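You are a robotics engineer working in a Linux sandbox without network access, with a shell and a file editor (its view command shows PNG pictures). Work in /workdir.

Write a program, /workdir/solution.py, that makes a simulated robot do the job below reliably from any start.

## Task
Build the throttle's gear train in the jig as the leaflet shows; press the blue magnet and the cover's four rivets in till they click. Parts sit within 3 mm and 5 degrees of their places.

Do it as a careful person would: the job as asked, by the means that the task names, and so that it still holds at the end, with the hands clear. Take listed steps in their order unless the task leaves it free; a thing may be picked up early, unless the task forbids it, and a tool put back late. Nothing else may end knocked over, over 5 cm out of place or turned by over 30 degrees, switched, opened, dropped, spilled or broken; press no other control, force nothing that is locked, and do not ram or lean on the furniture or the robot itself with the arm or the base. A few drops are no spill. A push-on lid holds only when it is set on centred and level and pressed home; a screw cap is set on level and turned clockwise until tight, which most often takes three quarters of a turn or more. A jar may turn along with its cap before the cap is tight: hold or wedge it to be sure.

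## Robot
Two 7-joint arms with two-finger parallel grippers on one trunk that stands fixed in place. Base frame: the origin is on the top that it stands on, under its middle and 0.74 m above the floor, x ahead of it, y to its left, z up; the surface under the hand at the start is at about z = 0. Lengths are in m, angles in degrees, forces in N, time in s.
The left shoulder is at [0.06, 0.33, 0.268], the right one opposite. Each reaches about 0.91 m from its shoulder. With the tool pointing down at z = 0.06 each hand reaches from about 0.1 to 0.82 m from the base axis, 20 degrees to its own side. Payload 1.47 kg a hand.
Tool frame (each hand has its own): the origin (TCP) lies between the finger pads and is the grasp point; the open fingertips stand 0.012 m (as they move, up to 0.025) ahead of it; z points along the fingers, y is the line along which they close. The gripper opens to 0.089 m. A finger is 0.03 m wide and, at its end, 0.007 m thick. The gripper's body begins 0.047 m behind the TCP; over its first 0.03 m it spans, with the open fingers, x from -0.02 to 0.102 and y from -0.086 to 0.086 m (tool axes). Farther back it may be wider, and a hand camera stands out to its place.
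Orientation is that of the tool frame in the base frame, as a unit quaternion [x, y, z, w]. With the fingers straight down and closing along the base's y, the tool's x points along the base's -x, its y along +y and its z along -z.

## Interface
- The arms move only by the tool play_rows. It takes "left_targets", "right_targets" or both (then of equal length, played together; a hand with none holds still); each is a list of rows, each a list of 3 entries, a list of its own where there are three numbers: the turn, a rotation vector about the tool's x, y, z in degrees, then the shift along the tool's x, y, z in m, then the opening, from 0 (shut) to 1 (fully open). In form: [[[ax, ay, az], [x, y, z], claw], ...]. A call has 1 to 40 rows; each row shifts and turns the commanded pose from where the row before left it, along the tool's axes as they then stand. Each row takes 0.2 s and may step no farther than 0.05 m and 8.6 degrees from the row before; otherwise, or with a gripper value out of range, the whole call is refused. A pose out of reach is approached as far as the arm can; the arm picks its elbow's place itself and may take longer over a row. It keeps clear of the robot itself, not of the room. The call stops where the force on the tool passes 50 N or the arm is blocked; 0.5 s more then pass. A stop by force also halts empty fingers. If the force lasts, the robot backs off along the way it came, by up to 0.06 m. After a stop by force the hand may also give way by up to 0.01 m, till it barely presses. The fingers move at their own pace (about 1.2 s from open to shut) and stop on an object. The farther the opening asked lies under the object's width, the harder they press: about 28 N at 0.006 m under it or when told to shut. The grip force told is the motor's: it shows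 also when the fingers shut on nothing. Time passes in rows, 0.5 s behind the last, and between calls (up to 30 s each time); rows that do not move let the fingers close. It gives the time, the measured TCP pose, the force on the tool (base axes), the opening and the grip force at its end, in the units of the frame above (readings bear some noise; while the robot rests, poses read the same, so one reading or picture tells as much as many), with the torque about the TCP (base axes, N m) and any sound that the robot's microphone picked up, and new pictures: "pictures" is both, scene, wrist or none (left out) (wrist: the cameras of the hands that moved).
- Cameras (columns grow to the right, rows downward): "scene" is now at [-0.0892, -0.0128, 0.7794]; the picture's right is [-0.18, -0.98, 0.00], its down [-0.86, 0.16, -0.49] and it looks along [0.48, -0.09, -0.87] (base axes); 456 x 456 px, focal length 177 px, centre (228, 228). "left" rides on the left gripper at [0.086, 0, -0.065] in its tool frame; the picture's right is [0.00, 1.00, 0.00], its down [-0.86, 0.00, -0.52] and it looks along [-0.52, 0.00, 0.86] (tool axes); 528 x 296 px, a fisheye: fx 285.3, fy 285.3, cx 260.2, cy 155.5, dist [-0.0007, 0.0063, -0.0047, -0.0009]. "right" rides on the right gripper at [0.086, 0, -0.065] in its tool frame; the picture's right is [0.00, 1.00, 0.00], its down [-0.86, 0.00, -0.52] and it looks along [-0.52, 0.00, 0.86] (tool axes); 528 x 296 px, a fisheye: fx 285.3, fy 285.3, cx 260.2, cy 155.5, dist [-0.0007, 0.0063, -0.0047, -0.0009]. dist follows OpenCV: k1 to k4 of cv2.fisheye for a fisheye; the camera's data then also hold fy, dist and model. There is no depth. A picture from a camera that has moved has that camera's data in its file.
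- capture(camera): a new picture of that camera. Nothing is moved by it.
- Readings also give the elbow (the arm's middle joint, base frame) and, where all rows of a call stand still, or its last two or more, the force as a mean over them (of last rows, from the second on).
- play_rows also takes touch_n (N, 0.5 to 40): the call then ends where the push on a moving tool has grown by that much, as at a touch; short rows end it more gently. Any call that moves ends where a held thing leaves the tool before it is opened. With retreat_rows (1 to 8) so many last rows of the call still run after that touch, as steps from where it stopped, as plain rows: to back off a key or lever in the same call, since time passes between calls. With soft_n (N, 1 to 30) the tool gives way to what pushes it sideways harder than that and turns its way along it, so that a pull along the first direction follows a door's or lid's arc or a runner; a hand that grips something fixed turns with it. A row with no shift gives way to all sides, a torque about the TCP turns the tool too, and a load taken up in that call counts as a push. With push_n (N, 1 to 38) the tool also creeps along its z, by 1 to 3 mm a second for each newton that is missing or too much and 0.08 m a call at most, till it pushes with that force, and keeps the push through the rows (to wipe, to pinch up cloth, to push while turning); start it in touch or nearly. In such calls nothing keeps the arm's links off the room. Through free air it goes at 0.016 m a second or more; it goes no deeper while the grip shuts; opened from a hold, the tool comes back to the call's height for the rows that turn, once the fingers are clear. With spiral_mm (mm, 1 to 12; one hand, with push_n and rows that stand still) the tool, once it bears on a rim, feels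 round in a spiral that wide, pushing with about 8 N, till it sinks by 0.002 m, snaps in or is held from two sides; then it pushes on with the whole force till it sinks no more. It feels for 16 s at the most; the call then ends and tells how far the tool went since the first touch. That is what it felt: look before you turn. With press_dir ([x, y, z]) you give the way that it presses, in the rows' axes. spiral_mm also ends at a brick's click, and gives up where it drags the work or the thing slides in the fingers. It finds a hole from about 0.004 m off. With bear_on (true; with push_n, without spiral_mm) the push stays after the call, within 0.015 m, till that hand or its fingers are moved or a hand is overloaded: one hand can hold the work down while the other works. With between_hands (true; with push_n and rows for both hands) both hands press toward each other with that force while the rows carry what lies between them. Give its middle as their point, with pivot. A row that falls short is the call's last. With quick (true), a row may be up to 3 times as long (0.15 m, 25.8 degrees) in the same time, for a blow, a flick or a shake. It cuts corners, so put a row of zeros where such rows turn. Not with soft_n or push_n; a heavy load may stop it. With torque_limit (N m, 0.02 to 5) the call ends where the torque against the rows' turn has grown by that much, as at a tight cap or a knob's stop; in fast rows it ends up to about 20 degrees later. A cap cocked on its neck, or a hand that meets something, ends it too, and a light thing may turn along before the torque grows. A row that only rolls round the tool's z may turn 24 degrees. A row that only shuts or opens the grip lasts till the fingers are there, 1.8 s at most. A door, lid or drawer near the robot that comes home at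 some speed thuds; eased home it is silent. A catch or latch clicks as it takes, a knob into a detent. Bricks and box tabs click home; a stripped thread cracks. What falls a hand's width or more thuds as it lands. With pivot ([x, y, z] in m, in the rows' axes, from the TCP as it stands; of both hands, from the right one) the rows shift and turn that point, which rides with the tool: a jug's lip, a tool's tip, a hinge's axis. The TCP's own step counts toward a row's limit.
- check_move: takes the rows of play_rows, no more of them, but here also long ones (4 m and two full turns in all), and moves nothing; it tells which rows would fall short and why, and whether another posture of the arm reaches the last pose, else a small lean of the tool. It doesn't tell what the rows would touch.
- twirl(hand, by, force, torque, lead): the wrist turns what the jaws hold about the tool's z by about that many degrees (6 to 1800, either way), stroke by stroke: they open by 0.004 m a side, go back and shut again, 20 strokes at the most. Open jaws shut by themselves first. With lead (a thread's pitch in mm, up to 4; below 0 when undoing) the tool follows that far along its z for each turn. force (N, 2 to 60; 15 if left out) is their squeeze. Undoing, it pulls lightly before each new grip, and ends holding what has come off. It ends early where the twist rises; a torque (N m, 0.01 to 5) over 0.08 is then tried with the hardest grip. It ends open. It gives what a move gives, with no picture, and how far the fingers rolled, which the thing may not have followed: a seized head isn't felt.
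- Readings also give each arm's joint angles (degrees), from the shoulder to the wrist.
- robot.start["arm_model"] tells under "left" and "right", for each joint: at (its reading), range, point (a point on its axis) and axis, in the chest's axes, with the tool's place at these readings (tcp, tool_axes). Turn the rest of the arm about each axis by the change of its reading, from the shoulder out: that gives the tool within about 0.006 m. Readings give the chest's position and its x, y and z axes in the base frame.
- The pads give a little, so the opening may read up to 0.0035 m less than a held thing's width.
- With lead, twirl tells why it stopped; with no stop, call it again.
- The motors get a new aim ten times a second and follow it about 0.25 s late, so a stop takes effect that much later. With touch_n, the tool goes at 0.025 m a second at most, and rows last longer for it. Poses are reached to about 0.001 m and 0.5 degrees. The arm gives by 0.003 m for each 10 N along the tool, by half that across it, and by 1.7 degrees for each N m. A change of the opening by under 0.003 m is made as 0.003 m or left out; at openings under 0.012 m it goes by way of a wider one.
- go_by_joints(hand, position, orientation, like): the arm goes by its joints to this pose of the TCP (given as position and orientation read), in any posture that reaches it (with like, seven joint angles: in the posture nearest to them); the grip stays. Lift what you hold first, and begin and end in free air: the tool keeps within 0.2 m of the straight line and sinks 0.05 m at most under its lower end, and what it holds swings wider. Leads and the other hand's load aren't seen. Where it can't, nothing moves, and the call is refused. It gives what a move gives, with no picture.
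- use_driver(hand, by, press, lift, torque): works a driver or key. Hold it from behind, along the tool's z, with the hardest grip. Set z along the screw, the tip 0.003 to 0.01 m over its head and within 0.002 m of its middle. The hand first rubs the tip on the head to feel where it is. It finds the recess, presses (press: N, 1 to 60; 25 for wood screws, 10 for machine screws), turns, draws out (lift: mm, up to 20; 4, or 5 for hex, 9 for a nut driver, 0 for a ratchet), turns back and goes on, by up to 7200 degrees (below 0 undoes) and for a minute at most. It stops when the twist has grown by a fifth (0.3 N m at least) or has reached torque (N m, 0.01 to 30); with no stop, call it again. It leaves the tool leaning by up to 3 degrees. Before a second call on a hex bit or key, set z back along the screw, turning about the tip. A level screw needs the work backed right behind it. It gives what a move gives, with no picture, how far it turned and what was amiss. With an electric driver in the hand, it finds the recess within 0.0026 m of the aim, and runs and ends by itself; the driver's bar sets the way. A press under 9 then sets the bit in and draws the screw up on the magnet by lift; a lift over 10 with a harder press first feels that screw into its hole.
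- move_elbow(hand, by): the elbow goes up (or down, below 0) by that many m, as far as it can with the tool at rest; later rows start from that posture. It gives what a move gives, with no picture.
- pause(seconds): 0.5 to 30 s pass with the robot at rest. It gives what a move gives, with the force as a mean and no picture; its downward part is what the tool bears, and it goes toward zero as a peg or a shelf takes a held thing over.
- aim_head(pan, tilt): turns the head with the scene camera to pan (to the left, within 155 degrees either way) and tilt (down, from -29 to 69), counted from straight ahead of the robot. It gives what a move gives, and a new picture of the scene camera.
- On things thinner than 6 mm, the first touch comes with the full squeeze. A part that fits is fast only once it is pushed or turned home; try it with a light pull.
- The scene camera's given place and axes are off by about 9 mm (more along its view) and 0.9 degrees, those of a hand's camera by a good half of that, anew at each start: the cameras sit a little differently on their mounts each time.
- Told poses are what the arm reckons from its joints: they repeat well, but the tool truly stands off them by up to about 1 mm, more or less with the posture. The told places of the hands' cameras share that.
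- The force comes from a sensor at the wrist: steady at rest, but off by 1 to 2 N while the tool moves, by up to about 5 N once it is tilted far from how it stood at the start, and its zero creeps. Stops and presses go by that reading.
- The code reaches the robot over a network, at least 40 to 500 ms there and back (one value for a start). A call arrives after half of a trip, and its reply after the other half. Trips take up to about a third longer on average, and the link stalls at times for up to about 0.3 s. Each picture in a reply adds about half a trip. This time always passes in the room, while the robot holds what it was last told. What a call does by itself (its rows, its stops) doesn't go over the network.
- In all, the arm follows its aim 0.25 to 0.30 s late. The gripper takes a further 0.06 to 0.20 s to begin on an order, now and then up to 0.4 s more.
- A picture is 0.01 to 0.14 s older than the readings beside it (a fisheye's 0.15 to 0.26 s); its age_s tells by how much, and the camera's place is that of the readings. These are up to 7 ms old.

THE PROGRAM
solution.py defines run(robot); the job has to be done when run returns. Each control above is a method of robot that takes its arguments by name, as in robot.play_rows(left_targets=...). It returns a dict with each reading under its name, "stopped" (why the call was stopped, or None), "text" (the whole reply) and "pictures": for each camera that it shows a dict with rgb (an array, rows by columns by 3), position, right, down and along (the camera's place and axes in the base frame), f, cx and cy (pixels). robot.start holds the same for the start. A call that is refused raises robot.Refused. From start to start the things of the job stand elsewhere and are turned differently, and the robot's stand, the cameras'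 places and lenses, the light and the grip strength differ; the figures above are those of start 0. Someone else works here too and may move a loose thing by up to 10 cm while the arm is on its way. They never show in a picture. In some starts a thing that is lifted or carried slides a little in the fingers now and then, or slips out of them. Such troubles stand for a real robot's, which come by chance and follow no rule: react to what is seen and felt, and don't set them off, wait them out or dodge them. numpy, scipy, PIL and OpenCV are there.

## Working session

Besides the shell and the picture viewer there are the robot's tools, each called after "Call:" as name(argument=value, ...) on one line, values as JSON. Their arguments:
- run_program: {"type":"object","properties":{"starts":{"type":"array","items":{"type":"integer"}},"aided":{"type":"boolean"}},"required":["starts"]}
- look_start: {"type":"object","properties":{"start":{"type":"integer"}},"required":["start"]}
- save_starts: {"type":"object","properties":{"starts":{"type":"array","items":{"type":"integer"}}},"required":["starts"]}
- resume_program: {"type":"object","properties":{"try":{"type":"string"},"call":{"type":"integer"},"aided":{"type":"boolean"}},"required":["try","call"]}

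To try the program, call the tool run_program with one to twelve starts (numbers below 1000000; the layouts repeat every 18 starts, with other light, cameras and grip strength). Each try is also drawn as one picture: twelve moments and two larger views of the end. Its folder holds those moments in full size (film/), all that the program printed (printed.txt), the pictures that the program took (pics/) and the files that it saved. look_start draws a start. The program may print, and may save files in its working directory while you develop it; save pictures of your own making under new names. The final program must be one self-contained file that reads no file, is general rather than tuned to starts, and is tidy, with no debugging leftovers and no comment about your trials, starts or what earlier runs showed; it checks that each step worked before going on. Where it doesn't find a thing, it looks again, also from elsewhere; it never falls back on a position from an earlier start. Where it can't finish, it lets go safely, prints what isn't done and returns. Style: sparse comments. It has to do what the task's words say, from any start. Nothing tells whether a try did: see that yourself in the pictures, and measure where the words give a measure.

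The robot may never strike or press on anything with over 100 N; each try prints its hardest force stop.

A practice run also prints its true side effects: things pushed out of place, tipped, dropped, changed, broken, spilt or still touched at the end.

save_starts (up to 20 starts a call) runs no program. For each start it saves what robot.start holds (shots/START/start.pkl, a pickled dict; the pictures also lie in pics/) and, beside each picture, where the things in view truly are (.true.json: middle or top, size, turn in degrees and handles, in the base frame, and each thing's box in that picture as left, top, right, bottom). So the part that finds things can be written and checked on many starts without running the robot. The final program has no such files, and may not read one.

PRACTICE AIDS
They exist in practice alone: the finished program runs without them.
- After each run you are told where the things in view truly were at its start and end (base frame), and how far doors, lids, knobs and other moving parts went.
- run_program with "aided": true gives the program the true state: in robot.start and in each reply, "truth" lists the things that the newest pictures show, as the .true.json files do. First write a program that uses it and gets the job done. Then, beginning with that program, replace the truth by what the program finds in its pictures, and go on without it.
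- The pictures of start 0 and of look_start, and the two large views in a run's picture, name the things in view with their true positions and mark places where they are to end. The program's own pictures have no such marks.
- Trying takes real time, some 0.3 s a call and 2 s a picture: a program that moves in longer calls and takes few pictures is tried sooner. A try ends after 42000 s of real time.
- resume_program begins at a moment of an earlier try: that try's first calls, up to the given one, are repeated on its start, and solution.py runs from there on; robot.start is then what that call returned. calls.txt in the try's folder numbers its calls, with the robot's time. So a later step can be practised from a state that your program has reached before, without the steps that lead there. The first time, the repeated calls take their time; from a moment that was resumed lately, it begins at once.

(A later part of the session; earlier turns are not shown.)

```bash
cd /workdir && wc -l src/*.py && ls runs | tail -15
```

```text
   457 src/a_core.py
   277 src/b_cell.py
   182 src/c_jig.py
   137 src/d_parts.py
   208 src/e_vision.py
   163 src/f_survey.py
   197 src/g_grips.py
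   399 src/h_handling.py
   158 src/i_job.py
  2178 total
033_start30
034_start30
035_start30
036_start46
036_start48
036_start49
036_start51
036_start52
036_start53
037_start49
037_start54
037_start57
037_start62
037_start69
037_start71
```

```bash
cd /workdir && cat src/a_core.py
```

```text
"""Assembles the throttle's gear train: motor, axle, spring, gear, magnet, idler, cover, rivets."""
from itertools import product

import cv2
import numpy as np
from scipy import ndimage as ndi
from scipy.optimize import least_squares
from scipy.sparse.csgraph import dijkstra
from scipy.spatial import cKDTree
from scipy.spatial.transform import Rotation as Rot

MM = 1e-3
UP = np.array([0.0, 0.0, 1.0])
HANDS = ('left', 'right')


class Trouble(Exception):
    """A step did not work and may be tried again."""


class Refusal(Trouble):
    """The robot would not make a move."""


# ---------------------------------------------------------------- geometry

def mm(*v):
    return np.array(v, float) * MM


def unit(v):
    v = np.asarray(v, float)
    return v / (np.linalg.norm(v, axis=-1, keepdims=True) + 1e-12)


def norm(v):
    return float(np.linalg.norm(v))


def turn(axis, degrees):
    return Rot.from_rotvec(unit(axis) * np.radians(degrees)).as_matrix()


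def angle(a, b):
    return float(np.degrees(np.arccos(np.clip(unit(a) @ unit(b), -1, 1))))


def heading(v):
    return float(np.degrees(np.arctan2(v[1], v[0])))


def swing(a, b):
    """The shortest rotation that takes direction a to direction b."""
    axis = np.cross(a, b)
    if norm(axis) < 1e-9:
        axis = np.cross(a, [0.6, 0.8, 0.0])
    return turn(axis, angle(a, b))


class Pose:
    def __init__(self, p=(0, 0, 0), R=np.eye(3)):
        self.p, self.R = np.array(p, float), np.array(R, float)

    def __matmul__(self, other):
        if isinstance(other, Pose):
            return Pose(self.p + self.R @ other.p, self.R @ other.R)
        return np.asarray(other, float) @ self.R.T + self.p

    def inv(self):
        return Pose(-self.R.T @ self.p, self.R.T)

    def moved(self, shift):
        return Pose(self.p + shift, self.R)

    def turned(self, R, about):
        return Pose(about + R @ (self.p - about), R @ self.R)

    def angle_to(self, other):
        return float(np.degrees(Rot.from_matrix(self.R.T @ other.R).magnitude()))

    @property
    def axis(self):
        return self.R[:, 2]


def flat(x, y, yaw=0.0, z=0.0):
    return Pose([x, y, z], turn(UP, yaw))


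def tool_axes(yaw, pitch=0.0, roll=0.0):
    """Fingers down at zero; with pitch they point away from the camera's side."""
    return turn(UP, yaw) @ turn([0, 1, 0], -pitch) @ turn([1, 0, 0], roll) @ np.diag([-1.0, 1.0, -1.0])


def ring(centre, radius, n=24):
    a = np.arange(n) * 2 * np.pi / n
    out = np.stack([np.cos(a), np.sin(a), 0 * a], -1)
    return np.asarray(centre) + radius * out, out


def prism(x, y, z0, z1, hx=0.0, hy=0.0, r=0.0, yaw=0.0):
    """An upright box of half sides hx, hy, grown sideways by r; all in mm."""
    return Pose(mm(x, y, (z0 + z1) / 2), turn(UP, yaw)), mm(hx, hy, (z1 - z0) / 2, r)


def placed(pose, prisms):
    return [(pose @ frame, size) for frame, size in prisms]


def distance(prisms, points, radii=0.0, reach=0.05):
    """Signed distance of each ball to the nearest prism, exact up to reach."""
    shape = points.shape[:-1]
    pts = points.reshape(-1, 3)
    rad = np.broadcast_to(radii, shape).reshape(-1)
    best = np.full(len(pts), reach)
    for frame, size in prisms:
        off = pts - frame.p
        near = np.flatnonzero(np.einsum('ij,ij->i', off, off) < (norm(size[:3]) + size[3] + rad + reach) ** 2)
        if len(near):
            q = np.abs(off[near] @ frame.R) - size[:3]
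            side = np.hypot(*np.maximum(q[:, :2], 0).T) + np.minimum(q[:, :2].max(1), 0) - size[3]
            d = np.hypot(np.maximum(side, 0), np.maximum(q[:, 2], 0)) + np.minimum(np.maximum(side, q[:, 2]), 0)
            best[near] = np.minimum(best[near], d - rad[near])
    return best.reshape(shape)


def hidden(prisms, eye, points, gap=1.5 * MM):
    """Tells for each point whether a prism stands between it and the eye."""
    out = np.zeros(len(points), bool)
    length = np.linalg.norm(eye - points, axis=1)
    for frame, size in prisms:
        o = (points - frame.p) @ frame.R
        d = unit(eye - points) @ frame.R
        d[np.abs(d) < 1e-9] = 1e-9
        half = size[:3] + [size[3], size[3], 0]
        a, b = (-half - o) / d, (half - o) / d
        t0 = np.maximum(np.minimum(a, b).max(1), gap)
        t1 = np.minimum(np.maximum(a, b).min(1), length)
        hit = np.flatnonzero((t0 < t1) & ~out)
        if len(hit) and size[3] > 0:
            t = t0[hit, None] + (t1 - t0)[hit, None] * np.linspace(0, 1, 15)
            q = np.abs(o[hit, None, :2] + t[..., None] * d[hit, None, :2]) - size[:2]
            hit = hit[(np.linalg.norm(np.maximum(q, 0), axis=-1) < size[3]).any(1)]
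        out[hit] = True
    return out


# ---------------------------------------------------------------- cameras

class View:
    """A picture; the error of the camera's mount is shared with the arm and refined there."""

    def __init__(self, picture, mount, tool=None, width=None):
        self.rgb = picture['rgb']
        self.focal = np.array([picture['f'], picture.get('fy', picture['f'])])
        self.centre = np.array([picture['cx'], picture['cy']])
        self.dist = picture.get('dist')
        axes = np.array([picture['right'], picture['down'], picture['along']]).T
        self.told = Pose(picture['position'], Rot.from_matrix(axes).as_matrix())
        self.mount, self.tool, self.width = mount, tool, width
        self.shades = None
        self.size = np.array(self.rgb.shape[1::-1])
        self.grey = self.rgb.mean(2, dtype=np.float32)
        self.light = np.log(self.grey + 10)

    def pose(self, error=None):
        e = self.mount if error is None else error
        return self.told @ Pose(e[:3], Rot.from_rotvec(e[3:]).as_matrix())

    @property
    def eye(self):
        return self.told @ self.mount[:3]

    def _stretch(self, t):
        if self.dist is None:
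            return np.tan(t) / t
        k, t2 = self.dist, t * t
        return 1 + t2 * (k[0] + t2 * (k[1] + t2 * (k[2] + t2 * k[3])))

    def project(self, points, error=None):
        q = self.pose(error).inv() @ points
        r = np.hypot(q[..., 0], q[..., 1]) + 1e-12
        t = np.arctan2(r, q[..., 2])
        return q[..., :2] * (t * self._stretch(np.minimum(t, 1.3)) / r)[..., None] * self.focal + self.centre

    def rays(self, uv):
        xy = (np.asarray(uv, float) - self.centre) / self.focal
        td = np.linalg.norm(xy, axis=-1, keepdims=True) + 1e-12
        t = td
        for _ in range(4):
            t = td / self._stretch(t)
        return np.concatenate([np.sin(t) * xy / td, np.cos(t)], -1) @ self.pose().R.T

    def on_level(self, uv, z):
        d = self.rays(uv)
        return self.eye + d * (z - self.eye[2]) / np.minimum(d[..., 2:], -1e-3)

    def inside(self, uv, border=3):
        return ((uv > border) & (uv < self.size - 1 - border)).all(-1)

    def sample(self, image, points):
        uv = self.project(points).astype(np.float32)
        return cv2.remap(image, uv[..., 0], uv[..., 1], cv2.INTER_LINEAR)

    def edges(self, image, uv, normal, reach):
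        """Where the image rises most steeply along each normal, and how steeply."""
        s = np.arange(-reach - 0.75, reach + 0.76, 0.25)
        q = (uv[:, None] + s[:, None] * normal[:, None])
        v = ndi.map_coordinates(ndi.spline_filter(image, output=np.float32), [q[..., 1], q[..., 0]],
                                prefilter=False, mode='nearest')
        g = v[:, 4:] - v[:, :-4]
        i, k = g[:, 1:-1].argmax(1) + 1, np.arange(len(uv))
        a, b, c = g[k, i - 1], g[k, i], g[k, i + 1]
        off = s[i + 2] + 0.25 * np.clip(0.5 * (a - c) / np.minimum(a - 2 * b + c, -1e-9), -1, 1)
        return uv + off[:, None] * normal, b * ((b >= a) & (b >= c) & self.inside(uv))

    def normals(self, points, along, outward):
        uv = self.project(points)
        t = self.project(points + 1e-4 * along) - uv
        n = unit(np.stack([t[:, 1], -t[:, 0]], -1))
        return uv, n * np.sign(((self.project(points + 1e-4 * outward) - uv) * n).sum(1))[:, None]


def plane_grid(pose, half_x, half_y, step):
    x, y = np.meshgrid(np.arange(-half_x, half_x + step / 2, step),
                       np.arange(-half_y, half_y + step / 2, step), indexing='ij')
    return pose @ np.stack([x, y, 0 * x], -1)


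# ---------------------------------------------------------------- the arm

FULL_OPEN = 0.0888
CAMERA = Pose([0.086, 0, -0.065], [[0, -0.857, -0.516], [1, 0, 0], [0, -0.516, 0.857]])


def tip_reach(width):
    """How far the fingertips stand ahead of the TCP at this opening."""
    return MM * float(np.interp(width / MM, [0, 8, 18, 27, 40, 53, 71, 89],
                                [24.4, 25.0, 25.2, 25.0, 24.2, 22.6, 18.5, 12.3]))


def finger_prisms(width):
    w, tip = width / MM / 2, tip_reach(width) / MM
    return [prism(0, s * (w + t / 2), tip - back, tip - front, 15, t / 2)
            for s in (-1, 1) for t, front, back in ((6.5, 0, 10), (12.5, 10, 37), (18, 37, 60))]


def hand_balls(width):
    """Balls (x, y, z, radius) that stand for the gripper, in the tool frame."""
    w, tip = width / MM / 2, tip_reach(width) / MM
    knee = np.array([np.interp(2 * w, [0, 35, 89], v) for v in ([48, 62, 80], [-44, -49, -67])])
    balls = []
    for s in (-1, 1):
        for x in np.linspace(-13.5, 13.5, 9):
            balls += [(x, s * (w + y), tip - z, 1.5) for y in (1.5, 5) for z in (1.5, 5, 8.5)]
        for x in np.linspace(-12, 12, 5):
            balls += [(x, s * (w + y), tip - z, 3) for y in (3, 9.5) for z in (13, 19, 25, 31, 37)]
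        root = np.array([w + 9, tip - 42])
        for f in np.linspace(0, 1, 6):
            y, z = root + f * (knee - root)
            balls += [(0, s * y, z, 8)] + [(x, s * ((w + 6) * (1 - f) + 18 * f), root[1] - f * 25, 7) for x in (-8, 8)]
        balls += [(0, s * (knee[0] + 50) / 2, (knee[1] - 85) / 2, 8)]
    for z, hx in ((-55, 13), (-68, 16), (-85, 20), (-105, 24), (-125, 27), (-145, 29)):
        balls += [(x, y, z, 11) for x in (-hx, 0, hx) for y in np.linspace(-45, 45, 7)]
    balls += [(x, y, z, 13) for x, z in ((84, -72), (97, -66), (103, -80), (90, -86)) for y in (-5, 5)]
    balls += [(x, 0, -120 + 0.66 * (x - 37), 11) for x in (45, 60, 75)]
    balls += [(x, y, -51, 6.5) for x in (-17, 17) for y in np.linspace(-48, 48, 13)]
    balls += [(x, y, z, 7) for x in (-51, -43, -35) for y in (-12.5, -4, 4, 12.5) for z in (-84, -94, -104, -115)]
    balls += [(0, 0, z, 44) for z in (-175, -205, -235, -262)] + [(0, y, -165, 14) for y in (-50, 50)]
    return np.array(balls) * MM


class Chain:
    """Kinematics of one arm, for many postures at once."""

    def __init__(self, start, hand):
        model = start['arm_model'][hand]
        chest = Pose(start['chest position'], np.array(start['chest axes']).T)
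        self.rest, self.limits = np.array(model['at']), np.array(model['range'])
        self.points, self.axes = chest @ model['point'], unit(np.array(model['axis']) @ chest.R.T)
        self.tool = chest @ Pose(model['tcp'], Rot.from_matrix(np.array(model['tool_axes']).T).as_matrix())
        self.cross = np.cross(np.eye(3), self.axes[:, None])
        self.shoulder = self.points[0]

    def forward(self, q):
        a = np.radians(np.atleast_2d(q) - self.rest)[..., None, None]
        steps = np.eye(3) + np.sin(a) * self.cross + (1 - np.cos(a)) * (self.cross @ self.cross)
        R, t = np.broadcast_to(np.eye(3), (len(a), 3, 3)), np.zeros((len(a), 3))
        points, axes = [], []
        for i in range(7):
            points.append(R @ self.points[i] + t)
            axes.append(R @ self.axes[i])
            R = R @ steps[:, i]
            t = points[-1] - R @ self.points[i]
        return R @ self.tool.p + t, R @ self.tool.R, np.stack(points, 1), np.stack(axes, 1)

    def pose(self, q):
        p, R, _, _ = self.forward(q)
        return Pose(p[0], R[0])

    def solve(self, poses, seeds, rounds=30):
        """Joint angles for the poses, the third joint held near its seed, and their strain."""
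        goal_p, goal_R = np.array([x.p for x in poses]), np.array([x.R for x in poses])
        q = np.array(seeds, float)
        third = q[:, 2].copy()
        for k in range(rounds):
            p, R, points, axes = self.forward(q)
            error = np.hstack([goal_p - p, 0.3 * Rot.from_matrix(goal_R @ R.transpose(0, 2, 1)).as_rotvec()])
            J = np.concatenate([np.cross(axes, p[:, None] - points), 0.3 * axes], 2)
            inverse = J @ np.linalg.inv(J.transpose(0, 2, 1) @ J + 1e-4 * np.eye(6))
            pull = np.zeros_like(q)
            if k < rounds - 6:
                pull[:, 2] = 0.6 * (third - q[:, 2])
            step = pull + (inverse @ (np.degrees(error) - (pull[:, None] @ J)[:, 0])[..., None])[..., 0]
            q += step * np.minimum(1, 30 / (np.abs(step).max(1, keepdims=True) + 1e-9))
        q[:, 0::2] = (q[:, 0::2] + 180) % 360 - 180
        return q, np.where(np.linalg.norm(error, axis=1) < 3e-4, self.strain(q), np.inf)

    def strain(self, q):
        """Low for an easy posture with the elbow up, infinite at a joint's limit or with the wrist at the shoulder."""
        room = np.minimum(q - self.limits[:, 0], self.limits[:, 1] - q)
        tight = (np.maximum(0, 1 - room / [50, 30, 50, 15, 40, 30, 55]) ** 2).sum(1)
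        cost = 3 * tight + (q[:, 2] / 70) ** 2 + (q[:, 4] / 130) ** 2 + np.maximum(0, 1 - q[:, 3] / 50) ** 2 * 6
        cost += 5 * np.maximum(0, 1 - np.abs(q[:, 5]) / 25) ** 2 + 0.6 * (q[:, 5] < 0)
        folded = q[:, 3] > 171.5 - 6 * np.abs(np.sin(np.radians(q[:, 4])))
        return np.where((room > [8, 6, 8, 3, 8, 6, 8]).all(1) & ~folded, cost, np.inf)

    def postures(self, poses):
        """For each pose a few postures and their strains."""
        options = [(0, 0, 50), (45, 0, 50), (-45, 0, 50), (0, 100, 60), (0, -100, 60), (0, 0, -40)]
        seeds = []
        for pose in poses:
            wrist = pose.p - 0.25 * pose.axis - self.shoulder
            first = heading(wrist) * np.sign(self.axes[0, 2])
            seeds += [[first, 0, third, 130, fifth, sixth, 0] for third, fifth, sixth in options]
        seeds = np.array(seeds, float)
        goals = [pose for pose in poses for _ in options]
        _, R, _, axes = self.forward(seeds)
        want = np.array([g.R[:, 1] for g in goals])
        seeds[:, 6] = np.degrees(np.arctan2((np.cross(R[:, :, 1], want) * axes[:, 6]).sum(1),
                                            (R[:, :, 1] * want).sum(1)))
        q, cost = self.solve(goals, seeds)
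        return q.reshape(len(poses), -1, 7), cost.reshape(len(poses), -1)

    def link_balls(self, q):
        """Centres of balls along upper arm, forearm and wrist, and their radii."""
        p, R, points, axes = self.forward(q)
        shoulder, elbow, wrist = points[:, 1], points[:, 3], points[:, 5]
        flange = p - 0.25 * R[:, :, 2]
        bend = wrist + axes[:, 4] * (((elbow - wrist) * axes[:, 4]).sum(1, keepdims=True) * 0.65)
        runs = [(shoulder, elbow, 5, 0.075), (elbow, bend, 3, 0.07), (bend, wrist, 5, 0.052), (wrist, flange, 3, 0.05)]
        centres = [a + f * (b - a) for a, b, n, _ in runs for f in np.linspace(0, 1, n + 1)[1:]]
        centres += [wrist + s * 0.035 * axes[:, 5] for s in (-1, 1)]
        return np.stack(centres, 1), np.array([r for _, _, n, r in runs for _ in range(n)] + [0.05, 0.05])


class Arm:
    def __init__(self, robot, hand, readings):
        self.robot, self.hand, self.readings = robot, hand, readings
        self.chain = Chain(robot.start, hand)
        self.mount, self.offset = np.zeros(6), np.zeros(3)
        self.aim = self.pose
        self.opening = self.width
        self.held = self.parking = self.jig = None
        self.clicks, self.trail = 0, []

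    def read(self, name):
        return np.array(self.readings[f'{self.hand}_{name}'], float)

    @property
    def pose(self):
        return Pose(self.read('position') + self.offset, Rot.from_quat(self.read('orientation')).as_matrix())

    @property
    def joints(self):
        return self.read('joint angles')

    @property
    def width(self):
        return float(self.read('gripper_width'))

    @property
    def force(self):
        return self.read('contact_force')

    def call(self, control, **arguments):
        try:
            reply = getattr(self.robot, control)(**arguments)
        except self.robot.Refused as refusal:
            raise Refusal(f'a move was refused: {refusal}')
        self.readings.update(reply)
        self.clicks += any('snap' in line or 'click' in line for line in reply['text'].split('\n') if 'heard' in line)
        return reply

    def play(self, rows, **options):
        return self.call('play_rows', **{f'{self.hand}_targets': rows}, **options)

    def row(self, rotation=(0, 0, 0), shift=(0, 0, 0)):
        return [[float(v) for v in rotation], [float(v) for v in shift], min(1.0, self.opening / FULL_OPEN)]

    def line(self, goal, step=0.03, **options):
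        """Moves the tool straight to the goal."""
        start = self.aim
        rotation = Rot.from_matrix(start.R.T @ goal.R).as_rotvec()
        n = int(np.clip(np.ceil(max(norm(goal.p - start.p) / step, np.degrees(norm(rotation)) / 7)), 1, 40))
        rows = [self.row(np.degrees(rotation) / n,
                         (goal.p - start.p) / n @ start.R @ Rot.from_rotvec(rotation * i / n).as_matrix())
                for i in range(n)]
        reply = self.play(rows, **options)
        self.aim = self.pose if reply['stopped'] else goal
        return reply

    def settle(self, goal, within=0.6 * MM, tries=3):
        """Moves in free air till the measured pose is the goal."""
        if norm(goal.p - self.aim.p) > 2 * MM or goal.angle_to(self.aim) > 1:
            if self.line(goal)['stopped']:
                raise Trouble('the hand met something')
        for _ in range(tries):
            miss, askew = goal.p - self.pose.p, self.pose.angle_to(goal) > 0.6
            if norm(miss * [1, 1, 0.5]) < within and not askew:
                break
            R = goal.R @ self.pose.R.T @ self.aim.R if askew else self.aim.R
            if self.line(Pose(self.aim.p + miss * (1 if norm(miss) > 1.2 * MM else 0.7), R))['stopped']:
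                raise Trouble('the hand met something')
        if norm(goal.p - self.pose.p) > 2.5 * MM:
            raise Trouble('a pose is out of reach')
        if norm(self.aim.p - self.pose.p) > 1.5 * MM or self.aim.angle_to(self.pose) > 1:
            self.aim = self.pose

    def swing_to(self, q, halvings=2):
        goal = self.chain.pose(q)
        try:
            reply = self.call('go_by_joints', hand=self.hand, position=(goal.p - self.offset).tolist(),
                              orientation=Rot.from_matrix(goal.R).as_quat().tolist(), like=[float(v) for v in q])
        except Refusal:
            if not halvings:
                raise
            self.swing_to((self.joints + q) / 2, halvings - 1)
            return self.swing_to(q, halvings - 1)
        self.aim = self.pose if reply['stopped'] else goal
        if reply['stopped'] or norm(self.pose.p - goal.p) > 5 * MM:
            self.aim = self.pose
            raise Trouble('the arm did not get there')

    def grip(self, width):
        self.opening = width
        return self.play([self.row()])

    def look(self):
        picture = self.call('capture', camera=self.hand)['pictures'][self.hand]
        return View(dict(picture, position=picture['position'] + self.offset), self.mount, self.pose, self.width)

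    def correct(self, shift):
        """Takes account of the tool standing off its told place by that much."""
        self.offset += shift
        self.chain.points += shift
        self.chain.tool, self.aim = self.chain.tool.moved(shift), self.aim.moved(shift)
```

```bash
cd /workdir && cat src/b_cell.py src/c_jig.py
```

```text
# ---------------------------------------------------------------- the things of the job

# The jig's frame lies on the bench under the throttle shaft; its y runs to the motor's pocket.
FLOOR, POST_TOP, BOSS_TOP, SHAFT_TOP = 77, 99, 85, 114
AXLE_Y, MOTOR_Y = 36, 62
POSTS = [(-52.15, 0), (-43.15, MOTOR_Y), (43.15, MOTOR_Y), (52.15, 0)]
JIG_HOLES = [(x, y, POST_TOP, 3.28) for x, y in POSTS] + [(0, AXLE_Y, BOSS_TOP, 3.2), (0, MOTOR_Y, FLOOR, 15.3)]


def egg(z0, z1, big, small):
    """The housing's outline: round at both ends and tapered between them."""
    slope = np.degrees(np.arcsin((big - small) / MOTOR_Y))
    half = MOTOR_Y / 2 * np.cos(np.radians(slope))
    return ([prism(0, 0, z0, z1, r=big), prism(0, MOTOR_Y, z0, z1, r=small)]
            + [prism(s * (big - small) / 2, MOTOR_Y / 2, z0, z1, 0, half, small, s * slope) for s in (-1, 1)])


def wall(z0, z1, big, small):
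    """A thin wall along that outline."""
    corners = ([(big * np.cos(a), big * np.sin(a)) for a in np.radians(np.linspace(172, 368, 7))]
               + [(small * np.cos(a), MOTOR_Y + small * np.sin(a)) for a in np.radians(np.linspace(8, 172, 5))])
    pairs = zip(np.array(corners), np.roll(corners, -1, 0))
    return [prism(*(a + b) / 2, z0, z1, norm(b - a) / 2, 0, 1.4, heading(b - a)) for a, b in pairs]


JIG = (egg(68, FLOOR, 37, 28) + wall(FLOOR, 83, 31.5, 22.5)
       + [prism(x, y, 70, POST_TOP, r=6.5) for x, y in POSTS]
       + [prism(0, y, 70, FLOOR, abs(x), 0, 8.5) for x, y in POSTS[:2]]
       + [prism(0, 0, FLOOR, SHAFT_TOP, r=4.3), prism(0, 0, FLOOR, 87, r=11.3),
          prism(0, AXLE_Y, FLOOR, BOSS_TOP, r=5.5), prism(0, MOTOR_Y, 12, 70, r=20),
          prism(0, 0, 12, 70, 52, 26), prism(54, 0, 12, 58, 7, 46), prism(0, 28, 0, 11, 65, 85)]
       + [prism(x, y, 11, 18, r=6) for x in (-55, 55) for y in (-47, 103)])
MAST = [prism(0, 0, 0, 60, r=52), prism(10, 0, 40, 106, 63, 27), prism(-30, 0, 0, 800, 45, 5, 18)]
SIGN_FRAME = [prism(585, 0, 270, 1200, 200, 1200)]
UNSEEN = [prism(420, 0, 0, 268, 180, 700), prism(100, 0, 0, 95, 300, 500)]


class Cell:
    """Both arms and what is known to stand around them."""

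    def __init__(self, robot):
        self.readings = dict(robot.start)
        self.arms = {hand: Arm(robot, hand, self.readings) for hand in HANDS}
        self.jig = None
        self.fixtures = {}
        self.unseen = []
        self.parts = []
        self.views = []
        self.random = np.random.default_rng(0)

    def other(self, arm):
        return self.arms['left' if arm.hand == 'right' else 'right']

    @property
    def clicks(self):
        return sum(arm.clicks for arm in self.arms.values())

    def part(self, name):
        """A part of that kind that is still to be fitted, if possible one whose place is known."""
        return min((part for part in self.parts if part.name == name and not part.fitted), key=lambda part: part.missing)

    def solids(self, without=()):
        out = MAST + [p for prisms in self.fixtures.values() for p in prisms]
        for part in self.parts:
            if part.pose is not None and part not in without:
                out = out + part.prisms()
        return out

    def supports(self):
        """What a fallen part may come to rest on, apart from the bench."""
        fitted = [solid for part in self.parts if part.fitted for solid in part.prisms()]
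        return MAST + self.fixtures['jig'] + self.fixtures['racks'] + fitted

    def obstacles(self, without=()):
        return self.solids(without) + self.unseen

    def bases(self, margin=0):
        return [prism(*arm.chain.shoulder[:2] / MM, 0, top, r=radius) for arm in self.arms.values()
                for top, radius in ((200, 64), (135, 64 + margin))]

    def hand_room(self, poses, width, without=()):
        """The gripper's least distance from the things around it, for each pose."""
        balls = hand_balls(width)
        points = np.array([pose @ balls[:, :3] for pose in poses])
        room = distance(self.obstacles(without) + self.bases(21), points, balls[:, 3], 0.02)
        return np.minimum(room, points[..., 2] - balls[:, 3]).min(1)

    def arm_room(self, arm, q, other_q=None):
        """The least distance of the arm's links from the things and of all of it from the robot."""
        links, radii = arm.chain.link_balls(q)
        room = np.minimum(distance(self.obstacles(), links, radii), links[..., 2] - radii).min(1)
        p, R, _, _ = arm.chain.forward(q)
        coarse = mm((0, 0, 0, 35), (0, 35, -60, 45), (0, -35, -60, 45), (0, 0, -120, 58), (90, 0, -78, 28),
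                    (0, 0, -190, 45))
        hand = p[:, None] + coarse[:, :3] @ R.transpose(0, 2, 1)
        mine, my_radii = np.concatenate([links, hand], 1), np.r_[radii, coarse[:, 3]]

        def gap(a, ra, b, rb):
            return (np.linalg.norm(a[:, :, None] - b[:, None], axis=-1) - ra[:, None] - rb).min((1, 2))

        other = self.other(arm)
        other_q = other.joints if other_q is None else other_q
        theirs = np.vstack([other.chain.link_balls(other_q)[0][0], other.chain.pose(other_q) @ coarse[:, :3],
                            other.chain.shoulder])
        room = np.minimum(room, gap(mine, my_radii, theirs[None], np.r_[my_radii, 0.095]) - 0.05)
        own = np.concatenate([np.broadcast_to(arm.chain.shoulder, (len(p), 1, 3)), links[:, :5]], 1)
        room = np.minimum(room, gap(mine[:, 12:], my_radii[12:], own, np.r_[0.095, radii[:5]]) + 0.01)
        room = np.minimum(room, gap(hand, coarse[:, 3], links[:, 6:11], radii[6:11]) + 0.01)
        room = np.minimum(room, distance(self.bases(24), hand[:, 1:], coarse[1:, 3]).min(1))
        return np.minimum(room, distance(self.bases(), links[:, 8:], radii[8:]).min(1) + 0.01)

    def tool_room(self, arm, poses):
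        """The least distance of the gripper and what it holds from the things around, for each pose."""
        room = self.hand_room(poses, arm.width)
        if arm.held:
            outline = arm.held.grasp @ arm.held.outline()
            points = np.array([pose @ outline for pose in poses])
            room = np.minimum(room, np.minimum(distance(self.solids(), points), points[..., 2]).min(1))
        return room

    def posture_room(self, arm, q):
        poses = [Pose(p, R) for p, R in zip(*arm.chain.forward(q)[:2])]
        return np.minimum(self.tool_room(arm, poses), self.arm_room(arm, q) + 0.01)

    def swing_free(self, arm, a, b):
        """Tells whether the arm keeps its distance, or at least most of what it has at both ends."""
        room = self.posture_room(arm, np.linspace(a, b, int(np.abs(b - a).max() / 3) + 3))
        tight = min(room[0], room[-1])
        return room.min() > min(0.015, 0.8 * tight - 0.5 * MM, tight) - 1e-4

    def ladder(self, arm, q):
        """The posture and others with the hand ever higher over the same spot."""
        rungs, pose = [q], arm.chain.pose(q)
        for rise in (0.025, 0.055, 0.09, 0.14, 0.22):
            high, cost = arm.chain.solve([pose.moved(UP * rise)], rungs[-1:], 16)
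            if np.isfinite(cost[0]) and np.abs(high[0] - rungs[-1]).max() < 40:
                rungs.append(high[0])
        return rungs

    def home(self, arm, near, outward=0.0, ahead=0.3):
        """A posture with the hand high in front of the shoulder."""
        side = np.sign(arm.chain.shoulder[1])
        spot = arm.chain.shoulder + turn(UP, side * outward) @ [ahead, 0, 0.08]
        q, cost = arm.chain.postures([Pose(spot, tool_axes(yaw)) for yaw in range(0, 360, 30)])
        q, cost = q[:, 0], cost[:, 0]
        return q[np.argmin(cost + np.abs(q[:, 6] - near[6]) / 90)]

    def scatter(self, arm, q, count=300):
        """Roomy postures around the given one."""
        near = q + self.random.normal(size=(count, 7)) * np.linspace(2, 25, count)[:, None]
        near = near[np.isfinite(arm.chain.strain(near))]
        near = near[self.posture_room(arm, near) > 0.015] if len(near) else near
        return list(near[::len(near) // 14 + 1])

    def path(self, arm, nodes):
        """The shortest free way from the first of these postures to the last, or None."""
        rooms = self.posture_room(arm, np.array(nodes))
        nodes = np.array(nodes)[rooms >= min(0.004, rooms[0], rooms[-1])]
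        cost, good = 40 + np.abs(nodes[:, None] - nodes).max(2), set()
        for _ in range(250):
            before = dijkstra(cost, indices=0, return_predecessors=True)[1]
            if before[-1] < 0:
                break
            way = [len(nodes) - 1]
            while way[0]:
                way.insert(0, before[way[0]])
            for a, b in zip(way, way[1:]):
                if (a, b) not in good and not self.swing_free(arm, nodes[a], nodes[b]):
                    cost[a, b] = cost[b, a] = np.inf
                    break
                good.add((a, b))
            else:
                return list(nodes[way[1:]])

    def route(self, arm, goal):
        """The postures to pass on the way to the goal: none, some high above, or some around both ends."""
        start = arm.joints
        if self.swing_free(arm, start, goal):
            return [goal]
        homes = [self.home(arm, near, *where) for near in (start, goal) for where in ((0, 0.3), (-35, 0.3), (0, 0.2))]
        nodes = self.ladder(arm, start) + homes + arm.trail + self.ladder(arm, goal)[::-1]
        return (self.path(arm, nodes)
                or self.path(arm, nodes[:-1] + self.scatter(arm, start) + self.scatter(arm, goal) + [goal]))

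    def travel(self, arm, goal):
        """Brings the arm to a posture; the other arm makes way."""
        self.park(self.other(arm))
        self.follow(arm, goal)

    def follow(self, arm, goal):
        stops = self.route(arm, goal)
        if stops is None:
            raise Trouble('no free way for the arm')
        arm.trail = arm.trail[-4:] + [arm.joints] + stops
        while stops:
            q = np.linspace(arm.joints, stops[0], 9)
            p = arm.chain.forward(q)[0]
            bow = np.linalg.norm(p - np.linspace(p[0], p[-1], 9), axis=1).max()
            if bow > 0.12 or p[:, 2].min() < min(p[0, 2], p[-1, 2]) - 0.03:
                stops.insert(0, q[4])
            elif np.abs(q[-1] - q[0]).max() > 0.3:
                arm.swing_to(stops.pop(0))
            else:
                stops.pop(0)

    def parking(self, arm):
        """A posture as far out to the arm's own side as the sign's frame allows."""
        if arm.parking is None:
            for outward in (-30, -15, 0, 15, 30, 45, 60):
                q = self.home(arm, np.zeros(7), outward, 0.27)
                links, radii = arm.chain.link_balls(q)
                if arm.parking is not None and distance(self.fixtures['sign'], links, radii).min() < 0.025:
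                    break
                arm.parking = q
        return arm.parking

    def park(self, arm):
        goal = self.parking(arm)
        if np.abs(arm.joints - goal).max() > 5:
            self.follow(arm, goal)

    def ranked(self, arm, poses, extra):
        """Safe postures for the poses, best first, as (cost, index of the pose, joint angles)."""
        q, cost = arm.chain.postures(poses)
        index, option = np.nonzero(np.isfinite(cost))
        if not len(index):
            return []
        q = q[index, option]
        room = self.arm_room(arm, q, self.parking(self.other(arm)))
        cost = (cost[index, option] + np.asarray(extra)[index] + np.maximum(0, 0.03 - room) * 60
                + np.abs(q - arm.joints).max(1) / 400 + (np.maximum(0, q[:, 0] - 35) / 35) ** 2)
        return [(cost[k], index[k], q[k]) for k in np.argsort(cost) if room[k] > 0.005]

    def sight(self, view_or_pose, points, width, without=()):
        """Tells for each point whether the fingers and the known things leave it in sight."""
        if isinstance(view_or_pose, View):
            tool, eye = view_or_pose.tool, view_or_pose.eye
        else:
            tool, eye = view_or_pose, view_or_pose @ CAMERA.p
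        fingers = [(frame, size + mm(2, 2, 2, 0)) for frame, size in finger_prisms(width)]
        return ~hidden(self.solids(without) + placed(tool, fingers), eye, points)

    def look(self, arm):
        self.views = self.views[-15:] + [arm.look()]
        return self.views[-1]

    def viewpoints(self, arm, target, stances, avoid, without):
        """Postures that centre the camera on the target; a stance is (distance, slant, cost)."""
        poses, extra = [], []
        for away, slant, cost in stances:
            for yaw in range(0, 360, 30):
                R = tool_axes(yaw, slant - 31)
                eye = target - R @ CAMERA.axis * away
                poses.append(Pose(eye - R @ CAMERA.p, R))
                extra.append(cost + sum(max(0, 1 - angle(eye - target, e - target) / 45) * 6 for e in avoid))
        keep = np.flatnonzero(self.hand_room(poses, arm.width) > 0.012)
        around = ring(target, 0.008, 6)[0]
        parked = np.abs(arm.joints - self.parking(arm)).max() < 5
        extra = [extra[k] + 1.0 * parked + 8 * (~self.sight(poses[k], around, arm.width, without)).mean() for k in keep]
        ranked = self.ranked(arm, [poses[k] for k in keep], extra) if len(keep) else []
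        return [(cost, arm, q) for cost, _, q in ranked[:3]]

    def look_at(self, target, away, slants=(0,), arms=None, avoid=(), without=()):
        """Takes a picture centred on the target, from another side than the given eyes."""
        plans = []
        for stances in ([(away, slant, 0.3 * k) for k, slant in enumerate(slants)],
                        [(away + more, slant, 1.5 + 20 * more) for more in (0, 0.07) for slant in (-45, -25, 10, 45)]):
            if min([plan[0] for plan in plans], default=np.inf) > 4:
                for arm in arms or self.arms.values():
                    plans += self.viewpoints(arm, target, stances, avoid, without)
        for _, arm, q in sorted(plans, key=lambda plan: plan[0]):
            try:
                self.travel(arm, q)
                return self.look(arm)
            except Trouble as trouble:
                print('looking:', trouble)
        raise Trouble('no place to look from')
# ---------------------------------------------------------------- finding the jig

def patch(prisms, z, step, without=(), grow=0.0):
    """Points at height z (mm) over the prisms' footprint."""
    def under(solids):
        level = [(Pose(frame.p * [1, 1, 0], frame.R), size) for frame, size in solids]
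        return distance(level, points, reach=0.1)

    points = plane_grid(Pose(), 0.16, 0.16, step * MM).reshape(-1, 3)
    keep = under(prisms) < grow * MM
    if without:
        keep &= under(without) > 0
    return points[keep] + UP * z * MM


def match(terms, around, half, step, yaws, rises=(0.0,)):
    """Slides and turns a pattern over the bench; a term is ([(view, image)], level points, weight)."""
    reach = int(max(np.linalg.norm(points[:, :2], axis=1).max() for _, points, _ in terms) / step) + 2
    n = np.ceil(np.broadcast_to(half, 2) / step).astype(int)
    best = (-np.inf, None)
    for rise in rises:
        levels = [plane_grid(around.moved(UP * (points[0, 2] + rise)), *(n + reach) * step, step) for _, points, _ in terms]
        maps = [sum(view.sample(image, level) for view, image in term[0]) for term, level in zip(terms, levels)]
        for yaw in yaws:
            score = 0
            for image, (_, points, weight) in zip(maps, terms):
                cells = np.rint((points @ turn(UP, yaw).T)[:, :2] / step).astype(int) + reach
                kernel = np.zeros((2 * reach + 1,) * 2, np.float32)
                np.add.at(kernel, tuple(cells.T), weight / len(points))
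                score = score + cv2.matchTemplate(image, kernel, cv2.TM_CCORR)
            at = np.array(np.unravel_index(score.argmax(), score.shape))
            if score.max() > best[0]:
                best = (float(score.max()), around @ flat(*(at - n) * step, yaw, rise))
    return best


def bench_maps(view, around):
    """How much each pixel looks like the blue mat, and how much lighter than the mat it is."""
    points = plane_grid(around, 0.25, 0.4, 0.01)
    seen = view.inside(view.project(points))
    r, _, b = view.rgb.astype(np.float32).transpose(2, 0, 1)
    blueness = (b - r) / (b + r + 10)
    blue, light = (view.sample(image, points)[seen] for image in (blueness, view.light))
    mat = blue >= np.percentile(blue, 50)
    return (np.clip(blueness / np.median(blue[mat]) * 2.5 - 0.7, 0, 1).astype(np.float32),
            np.clip((view.light - np.median(light[mat])) / 0.4, -1, 1).astype(np.float32))


def find_jig(view, around, half, step, yaws):
    """The jig's rough pose: a light housing with a dark pocket over a dark plate on the mat."""
    blue, light = bench_maps(view, around)
    eye = around.inv() @ view.eye
    pocket = [prism(0, MOTOR_Y, 0, 1, r=13)]
    housing = patch(egg(0, 1, 34, 25), FLOOR + 3, step / MM, [prism(0, MOTOR_Y, 0, 1, r=17)])
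    plate = patch([prism(0, 28, 0, 1, 62, 82)], 11.5, step / MM)
    mat = patch([prism(0, 28, 0, 1, 82, 102)], 0, step / MM, [prism(0, 28, 0, 1, 68, 88)])
    plate, mat = (points[~hidden(JIG, eye, points)] for points in (plate, mat))
    terms = [(blue, mat, 1), (blue, housing, -0.5), (blue, plate, -0.5), (light, housing, 0.6),
             (light, plate, -0.3), (light, patch(pocket, FLOOR, step / MM), -0.3)]
    return match([([(view, image)], points, weight) for image, points, weight in terms], around, half, step, yaws)


def find_holes(view, jig):
    """The jig's pose that lays the pattern of its small holes over the picture."""
    terms = []
    for z in (POST_TOP, BOSS_TOP):
        centres = [mm(x, y, z) for x, y, top, _ in JIG_HOLES if top == z]
        for radii, weight in (((0.7, 2), -1), ((4.2, 5.2), 1)):
            points = np.vstack([ring(c, r * MM, 12)[0] for c in centres for r in radii])
            terms.append(([(view, view.light)], points, weight * len(centres) / 5))
    return match(terms, jig, 0.022, 0.7 * MM, np.arange(-3, 3.1, 1), np.arange(-15, 16, 5) * MM)


def hole_edges(view, jig, holes, reach, in_sight=None):
    """Rim points of the dark holes in the jig's frame, with their places and normals in the picture."""
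    rings = [ring(mm(x, y, z), r * MM, 24 if r < 8 else 48) for x, y, z, r in holes]
    points, outward = (np.vstack(v) for v in zip(*rings))
    uv, normal = view.normals(jig @ points, np.cross(UP, outward) @ jig.R.T, outward @ jig.R.T)
    uv, strength = view.edges(view.grey, uv, normal, reach)
    keep = strength > 0.06 * ndi.map_coordinates(view.grey, (uv + 2 * normal).T[::-1], order=1) + 2
    if in_sight:
        keep &= in_sight(jig @ (points + UP * MM))
    return points[keep], uv[keep], normal[keep]


def calibrate(views, guesses, mount, jig):
    """Fits the camera's mount and the jig's pose to pictures of the jig's holes."""
    def unpack(x):
        return jig @ flat(x[0], x[1], np.degrees(x[2])), [x[3:9] + e for e in x[9:].reshape(-1, 6)]

    def residuals(x):
        pose, errors = unpack(x)
        out = [((view.project(pose @ points, e) - uv) * normal).sum(1) * 0.6
               for view, e, (points, uv, normal) in zip(views, errors, seen)]
        return np.concatenate(out + [x[3:6] / 0.02, x[6:9] / 0.03, x[9:] / 0.0005])

    x = np.r_[np.zeros(3), mount, np.zeros(6 * len(views))]
    for reach in (2.5, 1.5):
        seen = [hole_edges(view, guess, JIG_HOLES, reach) for view, guess in zip(views, guesses)]
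        fit = least_squares(residuals, x, loss='soft_l1', f_scale=0.3, x_scale=1e-3, max_nfev=40)
        x = fit.x
        pose, errors = unpack(x)
        mount[:] = x[3:9]
        guesses = [view.pose() @ view.pose(e).inv() @ pose for view, e in zip(views, errors)]
    return pose, guesses, float(np.median(np.abs(fit.fun))) / 0.6


def locate_station(cell):
    """Finds the jig with the head camera, which tells where the arms may go."""
    picture = cell.readings['pictures'].get('scene')
    for pan, tilt in ((0, 62), (-20, 58), (20, 58), (0, 50), (0, 68), (None, None)):
        if picture is not None:
            view = View(picture, np.zeros(6))
            _, rough = find_jig(view, flat(0.35, 0), (0.27, 0.45), 0.005, range(-80, 81, 6))
            score, jig = find_jig(view, rough, 0.03, 0.003, range(-12, 13, 2))
            if score > 1.45:
                cell.jig, cell.unseen = jig, placed(jig, UNSEEN)
                cell.fixtures = {'jig': placed(jig, JIG), 'sign': placed(jig, SIGN_FRAME)}
                return
        if pan is None:
            raise Trouble('the jig was not found')
        for arm in cell.arms.values():
            aside = arm.chain.shoulder + [0.27, 0, 0.1]
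            arm.line(Pose(aside, arm.pose.R))
        picture = cell.arms['left'].call('aim_head', pan=pan, tilt=tilt)['pictures']['scene']


def feel_level(cell, arm):
    """Touches one of the jig's posts; gives how much higher the fingertips stand than the arm tells."""
    tools = [Pose(cell.jig @ mm(x, y, POST_TOP + 4) + UP * tip_reach(0), tool_axes(yaw))
             for x, y in POSTS for yaw in range(0, 360, 30)]
    found = stations(cell, None, tools, np.zeros(len(tools)), 0.0, [0.0], 0.04, [arm])
    if not found:
        return 0.0
    tool = found[0].tool
    arm.grip(0)
    cell.travel(arm, found[0].posture)
    arm.settle(tool.moved(UP * 0.01))
    touched = arm.line(tool.moved(-UP * 0.011), 0.0015, touch_n=4)['stopped']
    rise = (tool.p - arm.pose.p)[2] - 3.4 * MM
    arm.line(tool.moved(UP * HOVER), 0.01)
    arm.grip(FULL_OPEN)
    note('level', arm.hand, round(rise / MM, 1), bool(touched))
    return rise if touched and abs(rise) < 5 * MM else 0.0


def calibrate_hand(cell, arm):
    """Looks at the jig from above, with the wrist turned four ways, and from both sides."""
    arm.mount[:] = 0
    earlier = [view.eye for view in cell.views if view.mount is arm.mount]
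    view = cell.look_at(cell.jig @ mm(0, 31, 90), 0.26, (0, 20) if earlier else (0,), [arm], earlier[-3:])
    _, jig = find_jig(view, cell.jig, 0.05, 0.002, range(-10, 11, 2))
    score, guess = find_holes(view, jig)
    if score < 0.35:
        raise Trouble("the jig's holes were not found")
    views, guesses = [view], [guess]
    jig, guesses, _ = calibrate(views, guesses, arm.mount, jig)
    plans = cell.ranked(arm, [Pose(jig @ mm(0, 31, 170), tool_axes(yaw)) for yaw in range(0, 360, 45)], np.zeros(8))
    if not plans:
        raise Trouble('the jig is out of reach')
    stops = [np.r_[plans[0][2][:6], last] for last in np.array([135, 45, -45, -135]) * np.copysign(1, arm.joints[6])]
    aside = [arm.chain.pose(stops[2]) @ Pose(mm(0, y, -20)) for y in (-120, 120)]
    q, strain = arm.chain.solve(aside, stops[2:3] * 2, 16)
    for q in stops + list(q[np.isfinite(strain)]):
        try:
            cell.travel(arm, q)
        except Trouble:
            continue
        view = cell.look(arm)
        score, guess = find_holes(view, jig)
        if score > 0.35:
            views.append(view)
            guesses.append(guess)
    jig, guesses, miss = calibrate(views, guesses, arm.mount, jig)
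    if len(views) < 4 or miss > 0.6:
        raise Trouble('the hand camera could not be calibrated')
    cell.jig, cell.fixtures['jig'] = jig, placed(jig, JIG)
    shift = UP * feel_level(cell, arm)
    arm.correct(shift)
    for view in views:
        view.told, view.tool = view.told.moved(shift), view.tool.moved(shift)
    cell.jig = arm.jig = calibrate(views, [guess.moved(shift) for guess in guesses], arm.mount, jig)[0]
```

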